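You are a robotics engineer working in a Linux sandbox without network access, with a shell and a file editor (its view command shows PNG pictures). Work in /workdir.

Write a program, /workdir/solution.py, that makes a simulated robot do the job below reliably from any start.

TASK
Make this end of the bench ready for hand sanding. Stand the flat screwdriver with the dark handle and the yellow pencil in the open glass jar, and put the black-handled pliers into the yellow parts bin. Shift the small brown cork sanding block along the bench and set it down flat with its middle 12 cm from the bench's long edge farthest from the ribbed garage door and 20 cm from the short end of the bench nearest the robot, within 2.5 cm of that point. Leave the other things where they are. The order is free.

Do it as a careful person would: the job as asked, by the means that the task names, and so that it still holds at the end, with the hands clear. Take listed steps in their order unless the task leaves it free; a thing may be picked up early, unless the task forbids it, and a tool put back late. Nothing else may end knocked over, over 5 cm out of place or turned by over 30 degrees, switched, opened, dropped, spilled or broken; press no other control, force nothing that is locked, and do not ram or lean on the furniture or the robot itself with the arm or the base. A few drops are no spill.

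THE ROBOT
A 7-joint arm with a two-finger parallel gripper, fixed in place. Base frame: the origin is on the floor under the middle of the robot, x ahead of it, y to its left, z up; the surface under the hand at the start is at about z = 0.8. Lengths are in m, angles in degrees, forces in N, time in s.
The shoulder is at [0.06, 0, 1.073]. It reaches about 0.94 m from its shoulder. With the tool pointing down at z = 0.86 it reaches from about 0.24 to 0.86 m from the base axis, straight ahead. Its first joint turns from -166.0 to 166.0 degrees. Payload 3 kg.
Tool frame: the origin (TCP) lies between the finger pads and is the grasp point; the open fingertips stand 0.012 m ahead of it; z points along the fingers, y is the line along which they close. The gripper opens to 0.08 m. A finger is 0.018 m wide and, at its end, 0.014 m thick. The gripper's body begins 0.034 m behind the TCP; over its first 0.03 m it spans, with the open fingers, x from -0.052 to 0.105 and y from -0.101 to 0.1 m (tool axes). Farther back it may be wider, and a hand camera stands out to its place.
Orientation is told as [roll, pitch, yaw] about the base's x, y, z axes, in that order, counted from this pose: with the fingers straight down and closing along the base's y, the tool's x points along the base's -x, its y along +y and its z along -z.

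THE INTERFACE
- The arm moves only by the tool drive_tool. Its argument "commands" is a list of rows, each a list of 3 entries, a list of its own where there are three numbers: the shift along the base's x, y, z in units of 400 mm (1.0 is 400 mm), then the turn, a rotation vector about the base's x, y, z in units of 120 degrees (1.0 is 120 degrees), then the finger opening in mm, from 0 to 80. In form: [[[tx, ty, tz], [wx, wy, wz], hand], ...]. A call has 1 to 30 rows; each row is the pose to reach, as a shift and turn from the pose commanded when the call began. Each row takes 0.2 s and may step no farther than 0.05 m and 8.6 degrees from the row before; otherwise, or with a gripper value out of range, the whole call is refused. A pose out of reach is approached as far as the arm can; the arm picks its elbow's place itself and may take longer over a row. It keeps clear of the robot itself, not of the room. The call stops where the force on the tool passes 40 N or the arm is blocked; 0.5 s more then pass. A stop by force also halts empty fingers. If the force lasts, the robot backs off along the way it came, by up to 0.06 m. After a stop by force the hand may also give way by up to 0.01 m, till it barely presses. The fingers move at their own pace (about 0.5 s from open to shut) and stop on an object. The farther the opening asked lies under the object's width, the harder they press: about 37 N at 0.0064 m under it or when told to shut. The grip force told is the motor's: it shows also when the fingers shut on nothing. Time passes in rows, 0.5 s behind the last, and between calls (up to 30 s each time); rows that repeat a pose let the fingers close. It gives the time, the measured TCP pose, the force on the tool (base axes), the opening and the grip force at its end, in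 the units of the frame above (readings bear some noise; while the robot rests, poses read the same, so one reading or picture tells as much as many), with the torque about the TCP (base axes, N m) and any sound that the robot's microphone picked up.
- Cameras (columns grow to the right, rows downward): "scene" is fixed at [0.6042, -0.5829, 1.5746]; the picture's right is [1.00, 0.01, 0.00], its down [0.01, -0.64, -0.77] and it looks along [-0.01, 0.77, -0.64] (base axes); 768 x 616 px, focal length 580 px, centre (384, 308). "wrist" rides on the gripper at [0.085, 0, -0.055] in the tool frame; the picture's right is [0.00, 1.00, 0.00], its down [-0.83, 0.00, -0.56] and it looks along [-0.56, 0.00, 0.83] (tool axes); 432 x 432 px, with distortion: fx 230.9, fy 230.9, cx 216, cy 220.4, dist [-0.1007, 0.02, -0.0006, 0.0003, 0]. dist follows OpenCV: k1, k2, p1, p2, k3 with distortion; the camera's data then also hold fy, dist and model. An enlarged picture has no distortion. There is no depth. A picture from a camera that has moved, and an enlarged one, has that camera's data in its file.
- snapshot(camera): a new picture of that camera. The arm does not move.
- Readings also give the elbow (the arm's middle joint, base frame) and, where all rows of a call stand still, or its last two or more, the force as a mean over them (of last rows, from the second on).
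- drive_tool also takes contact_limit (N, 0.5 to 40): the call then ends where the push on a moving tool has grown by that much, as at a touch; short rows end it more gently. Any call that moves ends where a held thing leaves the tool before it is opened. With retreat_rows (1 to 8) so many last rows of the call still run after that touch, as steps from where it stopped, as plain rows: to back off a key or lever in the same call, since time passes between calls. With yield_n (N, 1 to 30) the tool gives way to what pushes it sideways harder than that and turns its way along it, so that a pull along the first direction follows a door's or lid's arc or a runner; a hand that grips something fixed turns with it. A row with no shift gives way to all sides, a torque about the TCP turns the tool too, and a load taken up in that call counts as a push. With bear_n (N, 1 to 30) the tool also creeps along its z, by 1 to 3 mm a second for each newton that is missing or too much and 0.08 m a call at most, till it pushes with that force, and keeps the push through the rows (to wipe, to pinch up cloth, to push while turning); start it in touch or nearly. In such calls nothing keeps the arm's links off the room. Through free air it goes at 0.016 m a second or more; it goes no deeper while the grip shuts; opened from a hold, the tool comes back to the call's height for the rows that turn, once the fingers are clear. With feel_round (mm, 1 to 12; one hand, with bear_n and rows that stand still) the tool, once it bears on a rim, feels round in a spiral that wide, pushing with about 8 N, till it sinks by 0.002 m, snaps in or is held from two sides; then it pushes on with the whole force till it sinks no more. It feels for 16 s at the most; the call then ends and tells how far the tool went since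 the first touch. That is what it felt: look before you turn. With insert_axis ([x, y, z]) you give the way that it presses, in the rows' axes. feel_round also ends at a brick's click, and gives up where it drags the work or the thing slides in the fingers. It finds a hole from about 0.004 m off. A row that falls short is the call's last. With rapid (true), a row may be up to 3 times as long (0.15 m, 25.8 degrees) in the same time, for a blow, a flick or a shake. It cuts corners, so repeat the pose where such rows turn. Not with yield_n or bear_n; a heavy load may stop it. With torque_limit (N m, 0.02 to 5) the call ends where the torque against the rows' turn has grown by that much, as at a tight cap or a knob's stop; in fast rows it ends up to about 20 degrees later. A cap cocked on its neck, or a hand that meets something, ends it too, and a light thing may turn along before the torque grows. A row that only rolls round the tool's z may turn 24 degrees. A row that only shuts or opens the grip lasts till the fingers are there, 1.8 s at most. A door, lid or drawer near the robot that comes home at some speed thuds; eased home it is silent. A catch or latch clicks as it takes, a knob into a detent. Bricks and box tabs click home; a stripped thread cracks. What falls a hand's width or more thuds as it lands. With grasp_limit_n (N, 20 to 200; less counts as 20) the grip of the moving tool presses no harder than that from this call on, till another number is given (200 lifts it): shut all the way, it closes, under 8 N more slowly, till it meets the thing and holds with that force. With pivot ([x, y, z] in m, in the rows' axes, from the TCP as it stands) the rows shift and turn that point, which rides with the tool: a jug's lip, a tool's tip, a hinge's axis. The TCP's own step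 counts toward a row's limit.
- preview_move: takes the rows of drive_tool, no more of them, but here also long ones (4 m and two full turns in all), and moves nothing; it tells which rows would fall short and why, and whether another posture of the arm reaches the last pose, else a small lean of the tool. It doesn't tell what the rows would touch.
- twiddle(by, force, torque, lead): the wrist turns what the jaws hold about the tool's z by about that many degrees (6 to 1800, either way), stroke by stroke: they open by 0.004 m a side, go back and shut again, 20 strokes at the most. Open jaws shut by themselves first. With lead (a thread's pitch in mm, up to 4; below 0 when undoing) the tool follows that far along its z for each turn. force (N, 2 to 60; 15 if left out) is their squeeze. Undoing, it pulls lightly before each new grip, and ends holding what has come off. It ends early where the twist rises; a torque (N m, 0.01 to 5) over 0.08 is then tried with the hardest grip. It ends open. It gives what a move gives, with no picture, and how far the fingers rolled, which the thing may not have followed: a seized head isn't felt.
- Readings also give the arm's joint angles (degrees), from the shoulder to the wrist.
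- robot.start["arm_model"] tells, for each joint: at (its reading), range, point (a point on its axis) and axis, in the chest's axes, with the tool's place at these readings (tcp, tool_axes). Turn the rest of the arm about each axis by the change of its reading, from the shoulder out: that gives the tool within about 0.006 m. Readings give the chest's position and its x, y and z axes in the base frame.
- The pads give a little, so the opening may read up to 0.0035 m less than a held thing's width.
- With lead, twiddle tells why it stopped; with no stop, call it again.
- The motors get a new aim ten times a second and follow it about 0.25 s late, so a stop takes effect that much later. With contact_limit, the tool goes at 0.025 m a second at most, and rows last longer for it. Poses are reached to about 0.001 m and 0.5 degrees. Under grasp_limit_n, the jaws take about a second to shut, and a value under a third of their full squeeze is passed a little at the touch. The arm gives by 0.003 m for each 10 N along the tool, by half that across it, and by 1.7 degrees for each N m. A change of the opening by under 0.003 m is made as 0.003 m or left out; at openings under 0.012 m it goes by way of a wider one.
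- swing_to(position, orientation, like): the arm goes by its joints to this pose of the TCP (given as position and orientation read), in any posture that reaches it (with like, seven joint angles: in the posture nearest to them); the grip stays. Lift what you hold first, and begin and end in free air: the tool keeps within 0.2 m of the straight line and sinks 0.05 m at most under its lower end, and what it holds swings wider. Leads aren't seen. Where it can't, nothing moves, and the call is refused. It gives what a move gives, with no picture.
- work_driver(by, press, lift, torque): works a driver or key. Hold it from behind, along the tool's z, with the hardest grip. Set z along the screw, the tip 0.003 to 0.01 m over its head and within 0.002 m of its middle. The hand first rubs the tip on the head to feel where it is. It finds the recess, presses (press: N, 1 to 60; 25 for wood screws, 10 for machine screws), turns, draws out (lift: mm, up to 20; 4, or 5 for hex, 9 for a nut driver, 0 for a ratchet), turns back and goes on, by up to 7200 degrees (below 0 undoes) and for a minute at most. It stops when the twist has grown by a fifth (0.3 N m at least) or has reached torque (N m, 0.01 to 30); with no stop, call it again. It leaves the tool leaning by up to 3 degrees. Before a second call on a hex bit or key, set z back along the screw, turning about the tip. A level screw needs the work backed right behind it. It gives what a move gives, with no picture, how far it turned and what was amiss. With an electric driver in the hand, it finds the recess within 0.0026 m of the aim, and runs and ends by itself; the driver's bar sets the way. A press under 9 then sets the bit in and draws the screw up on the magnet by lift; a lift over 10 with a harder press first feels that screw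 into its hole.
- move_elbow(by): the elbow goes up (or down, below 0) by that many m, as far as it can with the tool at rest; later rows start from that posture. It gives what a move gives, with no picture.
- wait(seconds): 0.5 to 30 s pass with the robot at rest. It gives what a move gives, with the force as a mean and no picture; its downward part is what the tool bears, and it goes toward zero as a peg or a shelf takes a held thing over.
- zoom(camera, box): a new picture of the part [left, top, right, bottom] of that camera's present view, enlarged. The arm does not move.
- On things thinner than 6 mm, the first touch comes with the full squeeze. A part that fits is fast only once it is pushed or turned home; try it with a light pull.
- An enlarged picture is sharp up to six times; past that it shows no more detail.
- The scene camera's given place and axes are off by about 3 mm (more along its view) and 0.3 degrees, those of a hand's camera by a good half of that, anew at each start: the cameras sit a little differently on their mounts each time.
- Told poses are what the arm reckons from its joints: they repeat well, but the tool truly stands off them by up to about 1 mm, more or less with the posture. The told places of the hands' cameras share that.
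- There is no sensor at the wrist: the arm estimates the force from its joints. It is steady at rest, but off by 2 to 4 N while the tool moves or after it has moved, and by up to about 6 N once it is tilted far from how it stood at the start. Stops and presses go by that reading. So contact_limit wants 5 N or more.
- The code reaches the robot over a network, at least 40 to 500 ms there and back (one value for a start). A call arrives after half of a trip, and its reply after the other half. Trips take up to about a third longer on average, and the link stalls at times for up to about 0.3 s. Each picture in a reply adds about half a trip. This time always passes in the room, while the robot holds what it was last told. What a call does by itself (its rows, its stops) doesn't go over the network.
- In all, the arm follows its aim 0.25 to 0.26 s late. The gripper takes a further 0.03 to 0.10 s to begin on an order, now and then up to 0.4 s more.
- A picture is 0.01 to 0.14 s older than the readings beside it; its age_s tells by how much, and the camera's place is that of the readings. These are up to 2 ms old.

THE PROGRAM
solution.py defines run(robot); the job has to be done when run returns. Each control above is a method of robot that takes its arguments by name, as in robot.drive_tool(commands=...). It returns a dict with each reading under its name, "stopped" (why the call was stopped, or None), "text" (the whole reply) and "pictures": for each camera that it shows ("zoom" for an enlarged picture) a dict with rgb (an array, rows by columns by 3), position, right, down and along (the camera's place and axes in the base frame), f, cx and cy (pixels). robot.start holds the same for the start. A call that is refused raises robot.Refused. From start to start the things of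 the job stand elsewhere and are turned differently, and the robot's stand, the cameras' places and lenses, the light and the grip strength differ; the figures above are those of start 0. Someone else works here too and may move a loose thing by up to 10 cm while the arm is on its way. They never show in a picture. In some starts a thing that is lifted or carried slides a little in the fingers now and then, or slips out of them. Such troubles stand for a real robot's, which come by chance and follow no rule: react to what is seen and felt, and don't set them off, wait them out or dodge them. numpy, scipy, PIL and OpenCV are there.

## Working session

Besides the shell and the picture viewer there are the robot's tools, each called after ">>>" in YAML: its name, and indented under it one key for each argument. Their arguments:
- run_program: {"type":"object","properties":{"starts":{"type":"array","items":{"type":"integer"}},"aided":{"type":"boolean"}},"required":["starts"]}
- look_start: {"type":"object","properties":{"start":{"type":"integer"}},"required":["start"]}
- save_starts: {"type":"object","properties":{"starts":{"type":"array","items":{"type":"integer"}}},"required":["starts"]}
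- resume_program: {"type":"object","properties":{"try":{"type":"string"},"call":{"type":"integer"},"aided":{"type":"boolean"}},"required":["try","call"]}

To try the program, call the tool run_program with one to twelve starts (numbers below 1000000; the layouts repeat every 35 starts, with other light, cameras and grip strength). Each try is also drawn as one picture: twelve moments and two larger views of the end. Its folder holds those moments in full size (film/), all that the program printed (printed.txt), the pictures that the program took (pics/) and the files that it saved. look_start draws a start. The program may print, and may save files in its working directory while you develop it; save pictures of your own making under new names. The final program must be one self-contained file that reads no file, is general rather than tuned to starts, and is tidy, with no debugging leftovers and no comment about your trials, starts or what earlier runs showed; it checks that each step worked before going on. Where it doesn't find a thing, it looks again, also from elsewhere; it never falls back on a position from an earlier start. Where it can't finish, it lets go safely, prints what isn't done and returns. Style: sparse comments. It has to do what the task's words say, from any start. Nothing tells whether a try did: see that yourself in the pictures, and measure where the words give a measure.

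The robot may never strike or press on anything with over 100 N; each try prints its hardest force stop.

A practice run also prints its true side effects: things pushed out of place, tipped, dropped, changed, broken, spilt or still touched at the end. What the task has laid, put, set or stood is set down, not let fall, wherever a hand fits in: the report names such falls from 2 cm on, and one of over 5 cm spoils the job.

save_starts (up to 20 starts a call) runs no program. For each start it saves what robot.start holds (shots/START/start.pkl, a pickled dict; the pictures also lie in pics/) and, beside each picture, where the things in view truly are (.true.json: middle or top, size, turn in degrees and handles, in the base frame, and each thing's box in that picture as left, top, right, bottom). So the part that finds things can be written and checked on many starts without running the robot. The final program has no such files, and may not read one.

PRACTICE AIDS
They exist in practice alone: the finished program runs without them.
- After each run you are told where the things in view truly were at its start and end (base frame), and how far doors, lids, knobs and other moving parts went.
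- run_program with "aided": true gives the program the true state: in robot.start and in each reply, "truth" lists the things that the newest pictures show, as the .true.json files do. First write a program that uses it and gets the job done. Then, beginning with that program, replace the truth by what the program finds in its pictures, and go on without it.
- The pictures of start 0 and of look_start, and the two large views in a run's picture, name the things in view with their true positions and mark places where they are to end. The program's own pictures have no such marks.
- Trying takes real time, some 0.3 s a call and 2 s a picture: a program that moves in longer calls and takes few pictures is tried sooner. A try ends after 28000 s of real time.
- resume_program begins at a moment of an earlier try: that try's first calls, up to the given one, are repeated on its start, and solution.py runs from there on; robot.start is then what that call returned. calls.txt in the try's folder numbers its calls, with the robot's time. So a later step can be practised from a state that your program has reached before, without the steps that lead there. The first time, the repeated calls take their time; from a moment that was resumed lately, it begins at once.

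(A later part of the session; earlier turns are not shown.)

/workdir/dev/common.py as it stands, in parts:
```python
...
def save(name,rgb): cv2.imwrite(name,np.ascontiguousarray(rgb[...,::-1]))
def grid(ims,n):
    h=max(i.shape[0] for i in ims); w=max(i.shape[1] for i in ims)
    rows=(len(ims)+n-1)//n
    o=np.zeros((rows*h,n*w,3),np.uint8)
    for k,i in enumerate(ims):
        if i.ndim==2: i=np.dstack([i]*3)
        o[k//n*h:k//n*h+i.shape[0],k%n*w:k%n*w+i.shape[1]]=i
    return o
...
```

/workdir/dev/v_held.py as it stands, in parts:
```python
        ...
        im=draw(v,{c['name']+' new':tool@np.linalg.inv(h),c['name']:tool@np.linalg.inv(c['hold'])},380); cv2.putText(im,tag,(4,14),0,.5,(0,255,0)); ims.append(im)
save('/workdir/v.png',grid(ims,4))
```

>>> run_program:
  starts: [128,129,130,131,132,133,134,135,136,137,138,139]

```text
start 128: the program ran to its end; ended at 361 s after 167 calls; force stops 0; side effects: none; picture: runs/030_start128/film.png
truly, at the start (base frame, m): flat screwdriver middle [0.381, 0.414, 0.813], turned -33.0 degrees; brush jar middle [0.16, 0.569, 0.879], turned 7.0 degrees; pencil middle [0.341, 0.539, 0.804], turned 13.0 degrees; pliers middle [0.641, 0.322, 0.808], turned 147.0 degrees; parts bin middle [0.281, 0.758, 0.862], turned -68.0 degrees; sanding block middle [0.352, 0.296, 0.815], turned 0.0 degrees
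truly, at the end (base frame, m): flat screwdriver middle [0.176, 0.57, 0.911], turned -169.0 degrees; brush jar middle [0.16, 0.569, 0.879], turned 7.0 degrees; pencil middle [0.154, 0.562, 0.872], turned 173.0 degrees; pliers middle [0.263, 0.747, 0.812], turned 24.0 degrees; parts bin middle [0.282, 0.758, 0.862], turned -68.0 degrees; sanding block middle [0.528, 0.372, 0.815], turned 0.0 degrees; sheet sander switch middle [0.613, 0.581, 0.969], slid to 0.0 (shut 0.0, open 0.01); rear paper clamp middle [0.653, 0.52, 0.819], turned to -0.0 degrees (shut 0.0, open 70.0); sheet sander middle [0.62, 0.575, 0.883], turned 142.0 degrees; front paper clamp middle [0.51, 0.631, 0.819], turned to -0.0 degrees (shut 0.0, open 70.0)
truly, parts that move: sheet sander switch slides from 0 (shut) to 10 (open) mm: 0 at the start, 0 to 0 on the way, 0 at the end; rear paper clamp turns from 0 (shut) to 70 (open) degrees: -0 at the start, -0 to -0 on the way, -0 at the end; front paper clamp turns from 0 (shut) to 70 (open) degrees: -0 at the start, -0 to -0 on the way, -0 at the end

start 129: the program ran to its end; ended at 307 s after 140 calls; force stops 0; side effects: none; picture: runs/030_start129/film.png
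truly, at the start (base frame, m): flat screwdriver middle [0.491, 0.094, 0.813], turned -78.0 degrees; brush jar middle [0.585, 0.444, 0.879], turned -124.0 degrees; pencil middle [0.551, 0.211, 0.804], turned -32.0 degrees; pliers middle [0.576, -0.107, 0.808], turned -64.0 degrees; parts bin middle [0.831, 0.39, 0.862], turned 143.0 degrees; sanding block middle [0.359, 0.241, 0.815], turned -45.0 degrees; bench top top [0.057, 0.891, 0.8], turned -45.0 degrees; sheet sander switch middle [0.773, 0.048, 0.969], slid to 0.0 (shut 0.0, open 0.01)
truly, at the end (base frame, m): flat screwdriver middle [0.589, 0.446, 0.904], turned -40.0 degrees; brush jar middle [0.585, 0.444, 0.879], turned -123.0 degrees; pencil middle [0.574, 0.453, 0.875], turned 62.0 degrees; parts bin middle [0.83, 0.389, 0.862], turned 143.0 degrees; sanding block middle [0.566, -0.043, 0.815], turned -45.0 degrees; bench top top [0.057, 0.891, 0.8], turned -45.0 degrees; sheet sander switch middle [0.773, 0.048, 0.969], slid to 0.0 (shut 0.0, open 0.01); rear paper clamp middle [0.758, -0.023, 0.819], turned to -0.0 degrees (shut 0.0, open 70.0); sheet sander middle [0.774, 0.039, 0.883], turned 97.0 degrees; front paper clamp middle [0.736, 0.156, 0.819], turned to -0.0 degrees (shut 0.0, open 70.0)
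truly, parts that move: sheet sander switch slides from 0 (shut) to 10 (open) mm: 0 at the start, 0 to 0 on the way, 0 at the end; rear paper clamp turns from 0 (shut) to 70 (open) degrees: -0 at the start, -0 to -0 on the way, -0 at the end; front paper clamp turns from 0 (shut) to 70 (open) degrees: -0 at the start, -0 to -0 on the way, -0 at the end

start 130: the program ran to its end; ended at 491 s after 255 calls; force stops 0; side effects: none; picture: runs/030_start130/film.png
truly, at the start (base frame, m): flat screwdriver middle [0.279, 0.377, 0.813], turned -78.0 degrees; brush jar middle [0.396, 0.774, 0.879], turned -133.0 degrees; pencil middle [0.339, 0.494, 0.804], turned -32.0 degrees; pliers middle [0.334, 0.179, 0.808], turned 38.0 degrees; parts bin middle [0.669, 0.664, 0.862], turned -36.0 degrees; sanding block middle [0.161, 0.584, 0.815], turned -45.0 degrees; bench top top [-0.156, 1.174, 0.8], turned -45.0 degrees
truly, at the end (base frame, m): flat screwdriver middle [0.404, 0.781, 0.909], turned -125.0 degrees; brush jar middle [0.396, 0.774, 0.879], turned -133.0 degrees; pencil middle [0.388, 0.768, 0.877], turned 133.0 degrees; pliers middle [0.676, 0.676, 0.812], turned -153.0 degrees; parts bin middle [0.67, 0.664, 0.862], turned -36.0 degrees; sanding block middle [0.352, 0.242, 0.815], turned 134.0 degrees; bench top top [-0.156, 1.174, 0.8], turned -45.0 degrees; sheet sander switch middle [0.561, 0.332, 0.969], slid to 0.0 (shut 0.0, open 0.01); rear paper clamp middle [0.546, 0.26, 0.819], turned to -0.0 degrees (shut 0.0, open 70.0); sheet sander middle [0.562, 0.322, 0.883], turned 97.0 degrees; front paper clamp middle [0.524, 0.439, 0.819], turned to -0.0 degrees (shut 0.0, open 70.0)
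truly, parts that move: sheet sander switch slides from 0 (shut) to 10 (open) mm: 0 at the start, 0 to 0 on the way, 0 at the end; front paper clamp turns from 0 (shut) to 70 (open) degrees: -0 at the start, -0 to -0 on the way, -0 at the end; rear paper clamp turns from 0 (shut) to 70 (open) degrees: -0 at the start, -0 to -0 on the way, -0 at the end
pencil: the pencil slipped out of the fingers
pencil: the pencil slipped out of the fingers

start 131: the program ran to its end; ended at 416 s after 193 calls; force stops 0; side effects: none; picture: runs/030_start131/film.png
truly, at the start (base frame, m): flat screwdriver middle [0.164, 0.569, 0.813], turned -123.0 degrees; brush jar middle [0.371, 0.764, 0.879], turned -33.0 degrees; pencil middle [0.289, 0.609, 0.804], turned -77.0 degrees; pliers middle [0.146, 0.343, 0.808], turned 90.0 degrees; parts bin middle [0.737, 0.528, 0.862], turned -121.0 degrees; sanding block middle [0.191, 0.778, 0.815], turned -90.0 degrees; sheet sander switch middle [0.331, 0.337, 0.969], slid to 0.0 (shut 0.0, open 0.01); sheet sander middle [0.325, 0.33, 0.883], turned 52.0 degrees; front paper clamp middle [0.381, 0.44, 0.819], turned to -0.0 degrees (shut 0.0, open 70.0); rear paper clamp middle [0.27, 0.297, 0.819], turned to -0.0 degrees (shut 0.0, open 70.0)
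truly, at the end (base frame, m): flat screwdriver middle [0.372, 0.765, 0.904], turned 6.0 degrees; brush jar middle [0.371, 0.764, 0.879], turned -33.0 degrees; pencil middle [0.377, 0.776, 0.874], turned -25.0 degrees; pliers middle [0.74, 0.53, 0.812], turned -178.0 degrees; parts bin middle [0.733, 0.528, 0.862], turned -121.0 degrees; sanding block middle [0.122, 0.423, 0.815], turned 75.0 degrees; sheet sander switch middle [0.331, 0.337, 0.969], slid to 0.0 (shut 0.0, open 0.01); rear paper clamp middle [0.27, 0.297, 0.819], turned to -0.0 degrees (shut 0.0, open 70.0); sheet sander middle [0.325, 0.33, 0.883], turned 52.0 degrees; front paper clamp middle [0.381, 0.44, 0.819], turned to -0.0 degrees (shut 0.0, open 70.0)
truly, parts that move: sheet sander switch slides from 0 (shut) to 10 (open) mm: 0 at the start, 0 to 0 on the way, 0 at the end; front paper clamp turns from 0 (shut) to 70 (open) degrees: -0 at the start, -0 to -0 on the way, -0 at the end; rear paper clamp turns from 0 (shut) to 70 (open) degrees: -0 at the start, -0 to -0 on the way, -0 at the end

start 132: the program ran to its end; ended at 356 s after 170 calls; force stops 0; side effects: none; picture: runs/030_start132/film.png
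truly, at the start (base frame, m): flat screwdriver middle [0.264, 0.569, 0.813], turned -123.0 degrees; brush jar middle [0.415, 0.79, 0.879], turned -156.0 degrees; pencil middle [0.389, 0.609, 0.804], turned -77.0 degrees; pliers middle [0.17, 0.293, 0.808], turned 23.0 degrees; parts bin middle [0.801, 0.5, 0.862], turned 113.0 degrees; sanding block middle [0.164, 0.762, 0.815], turned -90.0 degrees; sheet sander switch middle [0.431, 0.337, 0.969], slid to 0.0 (shut 0.0, open 0.01); sheet sander middle [0.425, 0.33, 0.883], turned 52.0 degrees; rear paper clamp middle [0.37, 0.297, 0.819], turned to -0.0 degrees (shut 0.0, open 70.0)
truly, at the end (base frame, m): flat screwdriver middle [0.415, 0.789, 0.904], turned -72.0 degrees; brush jar middle [0.415, 0.79, 0.879], turned -156.0 degrees; pencil middle [0.411, 0.795, 0.869], turned -12.0 degrees; pliers middle [0.799, 0.503, 0.812], turned -139.0 degrees; parts bin middle [0.799, 0.499, 0.862], turned 113.0 degrees; sanding block middle [0.22, 0.422, 0.815], turned -90.0 degrees; sheet sander switch middle [0.431, 0.337, 0.969], slid to 0.0 (shut 0.0, open 0.01); rear paper clamp middle [0.37, 0.297, 0.819], turned to -0.0 degrees (shut 0.0, open 70.0); sheet sander middle [0.425, 0.33, 0.883], turned 52.0 degrees; front paper clamp middle [0.481, 0.44, 0.819], turned to -0.0 degrees (shut 0.0, open 70.0)
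truly, parts that move: sheet sander switch slides from 0 (shut) to 10 (open) mm: 0 at the start, 0 to 0 on the way, 0 at the end; rear paper clamp turns from 0 (shut) to 70 (open) degrees: -0 at the start, -0 to -0 on the way, -0 at the end; front paper clamp turns from 0 (shut) to 70 (open) degrees: -0 at the start, -0 to -0 on the way, -0 at the end

start 133: the program ran to its end; ended at 260 s after 138 calls; force stops 0; side effects: none; picture: runs/030_start133/film.png
truly, at the start (base frame, m): flat screwdriver middle [0.137, 0.447, 0.813], turned -78.0 degrees; brush jar middle [0.307, 0.844, 0.879], turned -39.0 degrees; pencil middle [0.198, 0.564, 0.804], turned -32.0 degrees; pliers middle [0.26, 0.197, 0.808], turned -79.0 degrees; parts bin middle [0.559, 0.712, 0.862], turned -161.0 degrees; sanding block middle [0.011, 0.399, 0.815], turned -45.0 degrees; bench top top [-0.297, 1.244, 0.8], turned -45.0 degrees
truly, at the end (base frame, m): flat screwdriver middle [0.307, 0.846, 0.904], turned 118.0 degrees; brush jar middle [0.307, 0.844, 0.879], turned -39.0 degrees; pencil middle [0.316, 0.859, 0.876], turned -14.0 degrees; pliers middle [0.554, 0.727, 0.812], turned -73.0 degrees; parts bin middle [0.559, 0.711, 0.862], turned -161.0 degrees; sanding block middle [0.211, 0.311, 0.815], turned -45.0 degrees; bench top top [-0.297, 1.244, 0.8], turned -45.0 degrees; sheet sander switch middle [0.42, 0.402, 0.969], slid to 0.0 (shut 0.0, open 0.01); rear paper clamp middle [0.405, 0.33, 0.819], turned to -0.0 degrees (shut 0.0, open 70.0); sheet sander middle [0.421, 0.393, 0.883], turned 97.0 degrees; front paper clamp middle [0.382, 0.51, 0.819], turned to -0.0 degrees (shut 0.0, open 70.0)
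truly, parts that move: sheet sander switch slides from 0 (shut) to 10 (open) mm: 0 at the start, 0 to 0 on the way, 0 at the end; front paper clamp turns from 0 (shut) to 70 (open) degrees: -0 at the start, -0 to -0 on the way, -0 at the end; rear paper clamp turns from 0 (shut) to 70 (open) degrees: -0 at the start, -0 to -0 on the way, -0 at the end

start 134: the program ran to its end; ended at 491 s after 226 calls; force stops 0; side effects: pliers was let fall 4 cm into its place; picture: runs/030_start134/film.png
truly, at the start (base frame, m): flat screwdriver middle [0.518, 0.428, 0.813], turned -168.0 degrees; brush jar middle [0.769, 0.45, 0.879], turned -101.0 degrees; pencil middle [0.635, 0.368, 0.804], turned -122.0 degrees; pliers middle [0.217, 0.327, 0.808], turned 42.0 degrees; parts bin middle [0.8, 0.035, 0.862], turned -59.0 degrees; sanding block middle [0.581, 0.639, 0.815], turned -135.0 degrees; bench top top [1.315, 0.863, 0.8], turned -135.0 degrees; sheet sander switch middle [0.473, 0.146, 0.969], slid to 0.0 (shut 0.0, open 0.01); sheet sander middle [0.464, 0.145, 0.883], turned 7.0 degrees; rear paper clamp middle [0.401, 0.161, 0.819], turned to -0.0 degrees (shut 0.0, open 70.0)
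truly, at the end (base frame, m): flat screwdriver middle [0.769, 0.449, 0.904], turned -85.0 degrees; brush jar middle [0.769, 0.45, 0.879], turned -101.0 degrees; pencil middle [0.788, 0.454, 0.876], turned -42.0 degrees; pliers middle [0.798, 0.038, 0.812], turned -147.0 degrees; parts bin middle [0.796, 0.033, 0.862], turned -60.0 degrees; sanding block middle [0.381, 0.352, 0.815], turned 45.0 degrees; sheet sander switch middle [0.473, 0.146, 0.969], slid to 0.0 (shut 0.0, open 0.01); rear paper clamp middle [0.401, 0.161, 0.819], turned to -0.0 degrees (shut 0.0, open 70.0); sheet sander middle [0.464, 0.145, 0.883], turned 7.0 degrees; front paper clamp middle [0.58, 0.183, 0.819], turned to -0.0 degrees (shut 0.0, open 70.0)
truly, parts that move: sheet sander switch slides from 0 (shut) to 10 (open) mm: 0 at the start, 0 to 0 on the way, 0 at the end; rear paper clamp turns from 0 (shut) to 70 (open) degrees: -0 at the start, -0 to -0 on the way, -0 at the end; front paper clamp turns from 0 (shut) to 70 (open) degrees: -0 at the start, -0 to -0 on the way, -0 at the end

start 135: the program ran to its end; ended at 1532 s after 890 calls; force stops 0; side effects: none; picture: runs/030_start135/film.png
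truly, at the start (base frame, m): flat screwdriver middle [0.569, 0.236, 0.813], turned 147.0 degrees; brush jar middle [0.743, -0.174, 0.879], turned -123.0 degrees; pencil middle [0.609, 0.111, 0.804], turned -167.0 degrees; pliers middle [0.325, 0.364, 0.808], turned -21.0 degrees; parts bin middle [0.382, -0.219, 0.862], turned -6.0 degrees; sanding block middle [0.592, 0.369, 0.815], turned 180.0 degrees; bench top top [1.44, -0.021, 0.8], turned 180.0 degrees; sheet sander switch middle [0.337, 0.069, 0.969], slid to 0.0 (shut 0.0, open 0.01); sheet sander middle [0.33, 0.074, 0.883], turned -38.0 degrees; rear paper clamp middle [0.297, 0.13, 0.819], turned to -0.0 degrees (shut 0.0, open 70.0)
truly, at the end (base frame, m): flat screwdriver middle [0.569, 0.236, 0.813], turned 147.0 degrees; brush jar middle [0.743, -0.174, 0.879], turned -123.0 degrees; pencil middle [0.609, 0.111, 0.804], turned -167.0 degrees; pliers middle [0.325, 0.364, 0.808], turned -21.0 degrees; parts bin middle [0.382, -0.219, 0.862], turned -6.0 degrees; sanding block middle [0.592, 0.369, 0.815], turned 180.0 degrees; sheet sander switch middle [0.337, 0.069, 0.969], slid to 0.0 (shut 0.0, open 0.01); sheet sander middle [0.33, 0.074, 0.883], turned -38.0 degrees; rear paper clamp middle [0.297, 0.13, 0.819], turned to -0.0 degrees (shut 0.0, open 70.0); front paper clamp middle [0.44, 0.019, 0.819], turned to -0.0 degrees (shut 0.0, open 70.0)
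truly, parts that move: sheet sander switch slides from 0 (shut) to 10 (open) mm: 0 at the start, 0 to 0 on the way, 0 at the end; rear paper clamp turns from 0 (shut) to 70 (open) degrees: -0 at the start, -0 to -0 on the way, -0 at the end; front paper clamp turns from 0 (shut) to 70 (open) degrees: -0 at the start, -0 to -0 on the way, -0 at the end
pencil: could not make out the garage door
pencil: could not make out the garage door
pliers: could not make out the garage door
pliers: could not make out the garage door
screwdriver: could not make out the garage door
screwdriver: could not make out the garage door
pencil: could not make out the garage door
pencil: could not make out the garage door
pliers: could not make out the garage door
pliers: could not make out the garage door
screwdriver: could not make out the garage door
screwdriver: could not make out the garage door
block: could not make out the garage door
block: could not make out the garage door
pencil: could not make out the garage door
pencil: could not make out the garage door
pliers: could not make out the garage door
pliers: could not make out the garage door
screwdriver: could not make out the garage door
screwdriver: could not make out the garage door
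block: could not make out the garage door
block: could not make out the garage door
block: could not make out the garage door
block: could not make out the garage door
Not done: the pencil.
Not done: the pliers.
Not done: the screwdriver.
Not done: the block.

start 136: the program ran to its end; ended at 359 s after 175 calls; force stops 0; side effects: none; picture: runs/030_start136/film.png
truly, at the start (base frame, m): flat screwdriver middle [0.114, 0.619, 0.813], turned -123.0 degrees; brush jar middle [0.384, 0.802, 0.879], turned 41.0 degrees; pencil middle [0.239, 0.659, 0.804], turned -77.0 degrees; pliers middle [0.062, 0.381, 0.808], turned -105.0 degrees; parts bin middle [0.667, 0.503, 0.862], turned -20.0 degrees; sanding block middle [0.232, 0.821, 0.815], turned -90.0 degrees
truly, at the end (base frame, m): flat screwdriver middle [0.384, 0.8, 0.904], turned -132.0 degrees; brush jar middle [0.384, 0.802, 0.879], turned 41.0 degrees; pencil middle [0.393, 0.822, 0.876], turned -26.0 degrees; pliers middle [0.663, 0.505, 0.812], turned -109.0 degrees; parts bin middle [0.667, 0.503, 0.862], turned -20.0 degrees; sanding block middle [0.069, 0.471, 0.815], turned 90.0 degrees; sheet sander switch middle [0.281, 0.387, 0.969], slid to 0.0 (shut 0.0, open 0.01); sheet sander middle [0.275, 0.38, 0.883], turned 52.0 degrees; rear paper clamp middle [0.22, 0.347, 0.819], turned to -0.0 degrees (shut 0.0, open 70.0); front paper clamp middle [0.331, 0.49, 0.819], turned to -0.0 degrees (shut 0.0, open 70.0)
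truly, parts that move: sheet sander switch slides from 0 (shut) to 10 (open) mm: 0 at the start, 0 to 0 on the way, 0 at the end; front paper clamp turns from 0 (shut) to 70 (open) degrees: -0 at the start, -0 to -0 on the way, -0 at the end; rear paper clamp turns from 0 (shut) to 70 (open) degrees: -0 at the start, -0 to -0 on the way, -0 at the end

start 137: the program ran to its end; ended at 848 s after 434 calls; force stops 0; side effects: none; picture: runs/030_start137/film.png
truly, at the start (base frame, m): flat screwdriver middle [0.414, 0.019, 0.813], turned -123.0 degrees; brush jar middle [0.746, 0.193, 0.879], turned 107.0 degrees; pencil middle [0.539, 0.059, 0.804], turned -77.0 degrees; pliers middle [0.287, -0.218, 0.808], turned -70.0 degrees; parts bin middle [0.904, -0.041, 0.862], turned -167.0 degrees; sanding block middle [0.393, 0.192, 0.815], turned -90.0 degrees; sheet sander switch middle [0.581, -0.213, 0.969], slid to 0.0 (shut 0.0, open 0.01)
truly, at the end (base frame, m): flat screwdriver middle [0.743, 0.194, 0.903], turned 101.0 degrees; brush jar middle [0.746, 0.193, 0.879], turned 107.0 degrees; pencil middle [0.749, 0.208, 0.874], turned 51.0 degrees; pliers middle [0.95, -0.052, 0.812], turned 93.0 degrees; parts bin middle [0.902, -0.04, 0.862], turned -167.0 degrees; sanding block middle [0.37, -0.127, 0.815], turned 90.0 degrees; sheet sander switch middle [0.581, -0.213, 0.969], slid to 0.0 (shut 0.0, open 0.01); rear paper clamp middle [0.52, -0.253, 0.819], turned to -0.0 degrees (shut 0.0, open 70.0); sheet sander middle [0.575, -0.22, 0.883], turned 52.0 degrees; front paper clamp middle [0.631, -0.11, 0.819], turned to -0.0 degrees (shut 0.0, open 70.0)
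truly, parts that move: sheet sander switch slides from 0 (shut) to 10 (open) mm: 0 at the start, 0 to 0 on the way, 0 at the end; front paper clamp turns from 0 (shut) to 70 (open) degrees: -0 at the start, -0 to -0 on the way, -0 at the end; rear paper clamp turns from 0 (shut) to 70 (open) degrees: -0 at the start, -0 to -0 on the way, -0 at the end
pliers: the pliers slipped out of the fingers
pliers: the pliers slipped out of the fingers
pliers: the pliers slipped out of the fingers
pliers: the pliers slipped out of the fingers
block: found no way to bring the block to its place
block: found no way to bring the block to its place
pliers: the pliers slipped out of the fingers

start 138: the program ran to its end; ended at 278 s after 141 calls; force stops 0; side effects: none; picture: runs/030_start138/film.png
truly, at the start (base frame, m): flat screwdriver middle [0.114, 0.619, 0.813], turned -123.0 degrees; brush jar middle [0.459, 0.831, 0.879], turned 51.0 degrees; pencil middle [0.239, 0.659, 0.804], turned -77.0 degrees; pliers middle [0.049, 0.333, 0.808], turned -63.0 degrees; parts bin middle [0.681, 0.508, 0.862], turned -58.0 degrees; sanding block middle [0.115, 0.836, 0.815], turned -90.0 degrees; sheet sander switch middle [0.281, 0.387, 0.969], slid to 0.0 (shut 0.0, open 0.01); sheet sander middle [0.275, 0.38, 0.883], turned 52.0 degrees; front paper clamp middle [0.331, 0.49, 0.819], turned to -0.0 degrees (shut 0.0, open 70.0)
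truly, at the end (base frame, m): flat screwdriver middle [0.445, 0.823, 0.911], turned 21.0 degrees; brush jar middle [0.459, 0.831, 0.879], turned 51.0 degrees; pencil middle [0.473, 0.823, 0.874], turned -28.0 degrees; pliers middle [0.68, 0.503, 0.812], turned 33.0 degrees; parts bin middle [0.684, 0.51, 0.862], turned -58.0 degrees; sanding block middle [0.069, 0.473, 0.815], turned 90.0 degrees; sheet sander switch middle [0.281, 0.387, 0.969], slid to 0.0 (shut 0.0, open 0.01); rear paper clamp middle [0.22, 0.347, 0.819], turned to -0.0 degrees (shut 0.0, open 70.0); sheet sander middle [0.275, 0.38, 0.883], turned 52.0 degrees; front paper clamp middle [0.331, 0.49, 0.819], turned to -0.0 degrees (shut 0.0, open 70.0)
truly, parts that move: sheet sander switch slides from 0 (shut) to 10 (open) mm: 0 at the start, 0 to 0 on the way, 0 at the end; front paper clamp turns from 0 (shut) to 70 (open) degrees: -0 at the start, -0 to -0 on the way, -0 at the end; rear paper clamp turns from 0 (shut) to 70 (open) degrees: -0 at the start, -0 to -0 on the way, -0 at the end

start 139: the program ran to its end; ended at 322 s after 179 calls; force stops 0; side effects: none; picture: runs/030_start139/film.png
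truly, at the start (base frame, m): flat screwdriver middle [0.414, 0.019, 0.813], turned -123.0 degrees; brush jar middle [0.665, 0.238, 0.879], turned -180.0 degrees; pencil middle [0.539, 0.059, 0.804], turned -77.0 degrees; pliers middle [0.303, -0.22, 0.808], turned 44.0 degrees; parts bin middle [0.899, -0.041, 0.862], turned 9.0 degrees; sanding block middle [0.569, 0.209, 0.815], turned -90.0 degrees; bench top top [0.67, 0.89, 0.8], turned -90.0 degrees; sheet sander switch middle [0.581, -0.213, 0.969], slid to 0.0 (shut 0.0, open 0.01); sheet sander middle [0.575, -0.22, 0.883], turned 52.0 degrees
truly, at the end (base frame, m): flat screwdriver middle [0.662, 0.251, 0.91], turned -84.0 degrees; brush jar middle [0.665, 0.238, 0.879], turned -180.0 degrees; pencil middle [0.65, 0.243, 0.874], turned 92.0 degrees; pliers middle [0.904, -0.045, 0.812], turned 131.0 degrees; parts bin middle [0.895, -0.037, 0.862], turned 8.0 degrees; sanding block middle [0.371, -0.13, 0.815], turned -90.0 degrees; bench top top [0.67, 0.89, 0.8], turned -90.0 degrees; sheet sander switch middle [0.581, -0.213, 0.969], slid to 0.0 (shut 0.0, open 0.01); rear paper clamp middle [0.52, -0.253, 0.819], turned to -0.0 degrees (shut 0.0, open 70.0); sheet sander middle [0.575, -0.22, 0.883], turned 52.0 degrees; front paper clamp middle [0.631, -0.11, 0.819], turned to -0.0 degrees (shut 0.0, open 70.0)
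truly, parts that move: sheet sander switch slides from 0 (shut) to 10 (open) mm: 0 at the start, 0 to 0 on the way, 0 at the end; rear paper clamp turns from 0 (shut) to 70 (open) degrees: -0 at the start, -0 to -0 on the way, -0 at the end; front paper clamp turns from 0 (shut) to 70 (open) degrees: -0 at the start, -0 to -0 on the way, -0 at the end
```

```bash
cd /workdir/runs/030_start135 && ls | head; ls pics | wc -l; ls pics | head -24; head -20 calls.txt; cd /workdir/dev; python - <<'EOF'
from lib import *
fs=sorted(glob.glob('/workdir/runs/030_start135/pics/*.png'))[:12]
ims=[]
for f in fs:
    im=cv2.imread(f)[...,::-1]; im=cv2.resize((255*np.clip(im/220,0,1)**.7).astype(np.uint8),(360,290)); cv2.putText(im,f.split('/')[-1],(4,14),0,.5,(0,255,0)); ims.append(im)
save('/workdir/v.png',grid(ims,4))
EOF
```

```text
calls.txt
film
film.png
pics
printed.txt
solution.py
1206
000_scene.json
000_scene.png
000_wrist.json
000_wrist.png
001_scene.json
001_scene.png
002_wrist.json
002_wrist.png
004_wrist.json
004_wrist.png
005_zoom.json
005_zoom.png
008_wrist.json
008_wrist.png
009_zoom.json
009_zoom.png
012_wrist.json
012_wrist.png
013_zoom.json
013_zoom.png
016_wrist.json
016_wrist.png
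017_zoom.json
017_zoom.png
1 0.4 s snapshot
2 1.1 s snapshot
3 4.4 s drive_tool
4 4.8 s snapshot
5 5.5 s zoom
6 9.4 s drive_tool
7 9.8 s snapshot
8 10.5 s zoom
9 15.0 s drive_tool
10 15.4 s snapshot
11 16.1 s zoom
12 20.6 s drive_tool
13 21.1 s snapshot
14 21.7 s zoom
15 24.9 s drive_tool
16 25.3 s snapshot
17 26.0 s zoom
18 30.9 s drive_tool
19 31.3 s snapshot
20 32.0 s zoom
```

View /workdir/v.png

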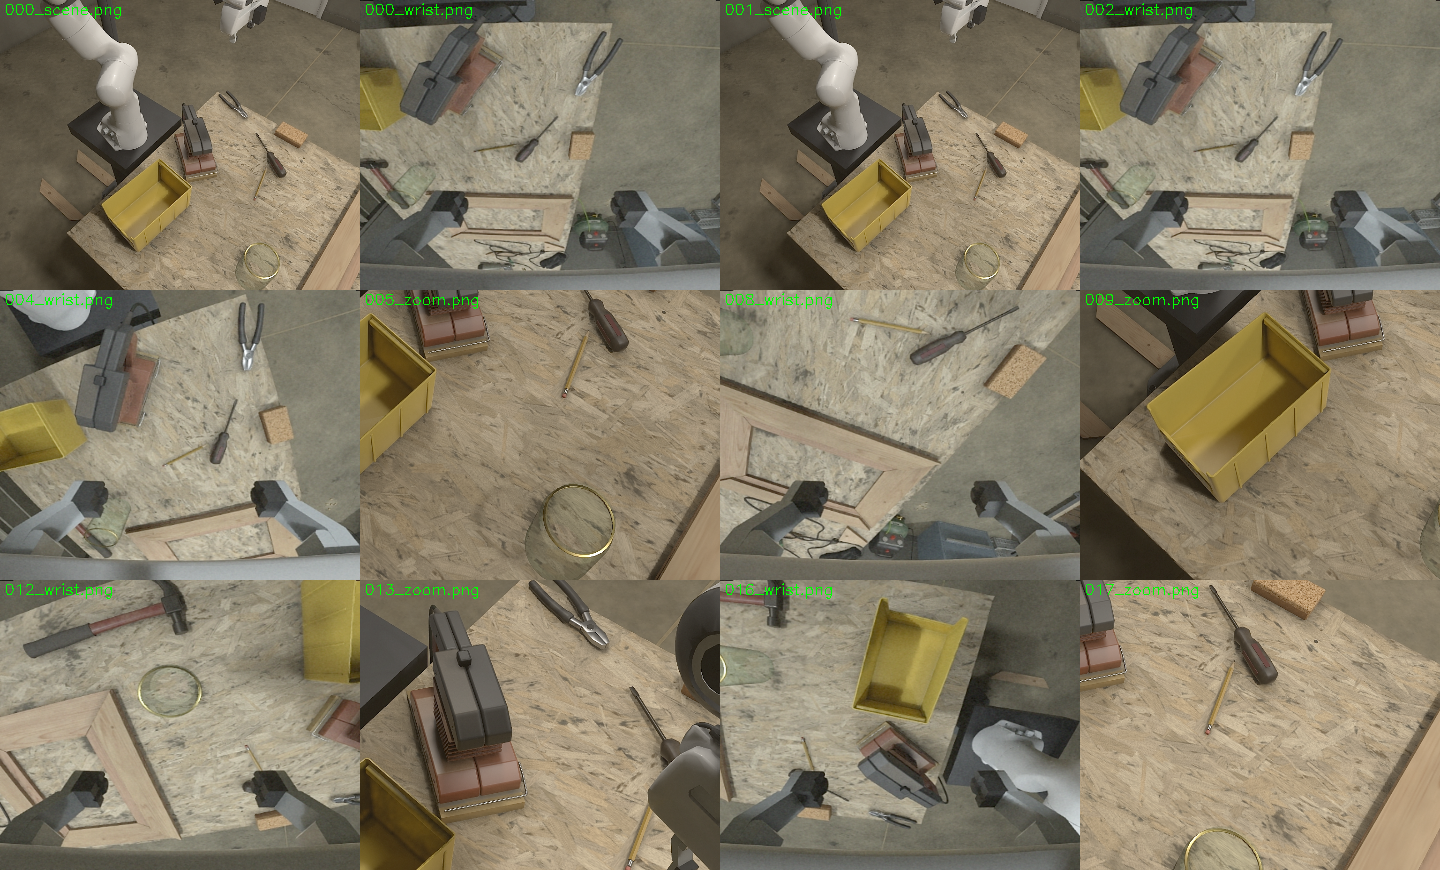

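```bash
cd /workdir; wc -l src/*.py solution.py; cat src/f_bench.py
```

```text
    90 src/a_head.py
   175 src/b_arm.py
   127 src/c_shapes.py
   374 src/d_plan.py
   153 src/e_view.py
   155 src/f_bench.py
   263 src/g_things.py
   461 src/h_job.py
  1798 solution.py
  3596 total


# ---------------------------------------------------------------- the bench

def bench_edges(step):
    """Points on the end and the two long edges, with inward normals.

    The bench frame stands in the middle of the short end, with x running up the bench."""
    across, along = span(-0.41, 0.41, step), span(0.01, 0.8, step)
    points = [(0, y, 0) for y in across] + [(x, k * BENCH_WIDTH / 2, 0) for k in (-1, 1) for x in along]
    normals = [(1, 0, 0)] * len(across) + [(0, -k, 0) for k in (-1, 1) for _ in along]
    return np.array(points), np.array(normals, float)


def chipboard(view, grid):
    """From 1 where a view shows something bright, warm and flecked every way like the bench top, to -1."""
    slopes = np.array(np.gradient(masked_blur(view.light, 1)))
    dy, dx = slopes * np.minimum(1, 0.05 / (np.hypot(*slopes) + 1e-6))
    xx, yy, xy = (masked_blur(product, 4) for product in (dx * dx, dy * dy, dx * dy))
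    flecks = np.maximum(0, (xx + yy) / 2 - np.hypot((xx - yy) / 2, xy))
    bright = np.exp(masked_blur(view.light, 1.5)) * ramp(view.colour(2)[..., 0], 0.1, 0.2)
    image = np.log(1e-3 + bright * flecks ** 0.25)
    image = 2 * ramp(image - np.nanpercentile(image, 93), -0.9, -0.45) - 1
    return view.sample(image.astype(np.float32), grid.points)


def find_bench(views):
    """The end of the bench next to the robot: chipboard inside three edges and none outside them."""
    grid = Grid(flat(0, 0), (-1.8, 1.8), (-1.8, 1.8), 0.01)
    layers = np.array([chipboard(view, grid) for view in views])
    wood = (np.nansum(layers, 0) / np.maximum(np.isfinite(layers).sum(0), 1)).astype(np.float32)
    middle, half = (len(grid.xs) / 2,) * 2, int(round(BENCH_WIDTH / 2 / grid.cell))
    x, y = np.meshgrid(grid.xs, grid.ys)
    outside = np.hypot(np.maximum(x, 0), np.maximum(np.abs(y) - BENCH_WIDTH / 2, 0))
    allowed = (outside > 0.05) & (outside < 0.7) & (x > -1.1)
    best = (-np.inf, None)
    for degrees in np.arange(0, 360, 1.5):
        turned = cv2.warpAffine(wood, cv2.getRotationMatrix2D(middle, degrees, 1), wood.shape)

        def mean(x0, x1, y0, y1):
            box = cv2.blur(turned, (x1 - x0, y1 - y0), anchor=(0, 0), borderType=cv2.BORDER_CONSTANT)
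            return np.roll(box, (-y0, -x0), (0, 1))

        def beside(length, width):
            return sum(mean(0, length, *sorted((k * half, k * (half + width)))) for k in (-1, 1))

        edges = 1.5 * (mean(0, 8, -half, half) - mean(-8, 0, -half, half)) + beside(90, -8) - beside(90, 8)
        score = edges + 4 * mean(0, 140, -half, half) - 3 * mean(-30, 0, -half, half) - 2 * beside(130, 50)
        at = np.unravel_index(np.argmax(np.where(allowed, score, -np.inf)), score.shape)
        if score[at] > best[0]:
            best = (score[at], flat(0, 0, np.radians(degrees)) @ shift(x[at], y[at]))
    return best[1]


def fit_bench(views, bench):
    """Refine the bench frame on the step in brightness at its edges."""
    points, normals = bench_edges(0.008)

    def score(poses, size):
        at, inward = apply(poses, points), normals @ np.swapaxes(poses[:, :3, :3], 1, 2)
        total = np.zeros(len(poses))
        for view in views:
            side_hidden = ((view.pose[:3, 3] - apply(bench, points)) * (normals @ bench[:3, :3].T)).sum(-1) > -0.02
            reach = 0.0015 + 0.001 * size
            step = view.sample(view.light, at + reach * inward) - view.sample(view.light, at - reach * inward)
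            total += (np.nan_to_num(step).clip(-0.2, 0.6) * view.sharpness(at) * (0.3 + side_hidden)).sum(1)
        return total

    return polish(score, bench, slide, (0.001, 0.001, 0.002), (12, 6, 3, 1.5, 0.7))


def door_side(views, bench):
    """The side of the bench, as a sign of y, beyond which the most ribs run along it."""
    ribs = {}
    for side in (-1, 1):
        grid = Grid(bench, (-0.3, 1.5), sorted((0.46 * side, 1.2 * side)), 0.005)
        counts = [0]
        for view in views:
            slope = np.gradient(masked_blur(view.sample(view.light, grid.points), 1), axis=0)
            seen = np.isfinite(slope).sum(1)
            line = np.nansum(np.clip(slope / 0.03, -1, 1), 1) / np.maximum(seen, 80)
            counts.append(ndimage.label(line > 0.5)[1] + ndimage.label(line < -0.5)[1])
        ribs[side] = sum(sorted(counts)[-3:])
    if abs(ribs[1] - ribs[-1]) < 6:
        return None
    return max(ribs, key=ribs.get)


def stereo_pairs(views):
    return [(i, j) for j in range(len(views)) for i in range(j)
            if np.linalg.norm(views[i].pose[:3, 3] - views[j].pose[:3, 3]) > 0.08]


def calibrate(views, bench):
    """Find how each camera sits on its mount, so that all views agree on the grain of the bench."""
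    grid = Grid(bench, (0, 0.8), (-BENCH_WIDTH / 2, BENCH_WIDTH / 2), 0.002)
    textures = [grid.texture(view) for view in views]
    cameras = list({id(view.camera): view.camera for view in views}.values())
    size, slack = 24, 9
    matches = []
    for i, j in stereo_pairs(views):
        for r, c in zip(*combos(*[np.arange(slack, n - size - slack, size) for n in textures[0].shape])):
            patch = textures[i][r:r + size, c:c + size]
            area = textures[j][r - slack:r + size + slack, c - slack:c + size + slack]
            if not np.isfinite(patch.sum() + area.sum()):
                continue
            fit = cv2.matchTemplate(area, patch, cv2.TM_CCOEFF_NORMED)
            _, peak, _, (x, y) = cv2.minMaxLoc(fit)
            if peak > 0.65 and 0 < min(x, y) and max(x, y) < 2 * slack:
                fine = [(a - b) / (2 * (a + b - 2 * peak) - 1e-9)
                        for a, _, b in (fit[y, x - 1:x + 2], fit[y - 1:y + 2, x])]
                point = grid.points[r + size // 2, c + size // 2]
                offset = bench[:3, :2] @ (np.array([x, y]) + fine - slack) * grid.cell
                matches.append(((i, j), (point, point + offset)))
    if len(matches) < 30:
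        return
    index, points = (np.array(column) for column in zip(*matches))
    poses = np.array([view.pose for view in views])[index]
    rays = np.einsum("...ji,...j->...i", poses[..., :3, :3], points - poses[..., :3, 3])
    told = np.array([view.told for view in views])
    owner = [cameras.index(view.camera) for view in views]
    spread = np.array([camera.spread for camera in cameras])

    def misfit(errors):
        fixes = np.array([Camera.correction(e) for e in errors.reshape(-1, 6) * spread])
        eyes = (told @ fixes[owner])[index]
        ways = np.einsum("...ij,...j->...i", eyes[..., :3, :3], rays)
        hits = eyes[..., :2, 3] + ways[..., :2] * ((BENCH_Z - eyes[..., 2, 3]) / ways[..., 2])[..., None]
        return np.r_[(hits[:, 0] - hits[:, 1]).ravel() / 0.001, errors]

    errors = np.zeros(spread.size)
    for scale in (5, 1):
        errors = optimize.least_squares(misfit, errors, loss="cauchy", f_scale=scale, max_nfev=40).x
    if np.abs(errors).max() < 6:
        for camera, error in zip(cameras, errors.reshape(-1, 6) * spread):
            camera.error = error


def bare_bench(views, grid):
    """Cells where two views show the same grain, so that nothing can lie there."""
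    textures = [grid.texture(view) for view in views]
    best = np.zeros(textures[0].shape)
    for i, j in stereo_pairs(views):
        both = 0 * textures[i] * textures[j]
        aa, bb, ab = (masked_blur(both + textures[m] * textures[n], 4) for m, n in ((i, i), (j, j), (i, j)))
        best = np.fmax(best, ab / np.sqrt(aa * bb + 4e-7))
    return best > 0.65


def learn_colours(views, grid, bare):
    for camera in {view.camera for view in views}:
        colours = np.vstack([view.sample(view.colour(1.3), grid.points[bare])[view.sees(grid.points[bare])]
                             for view in views if view.camera is camera])
        if len(colours) > 500:
            camera.bench_colour = np.median(colours, 0)
```

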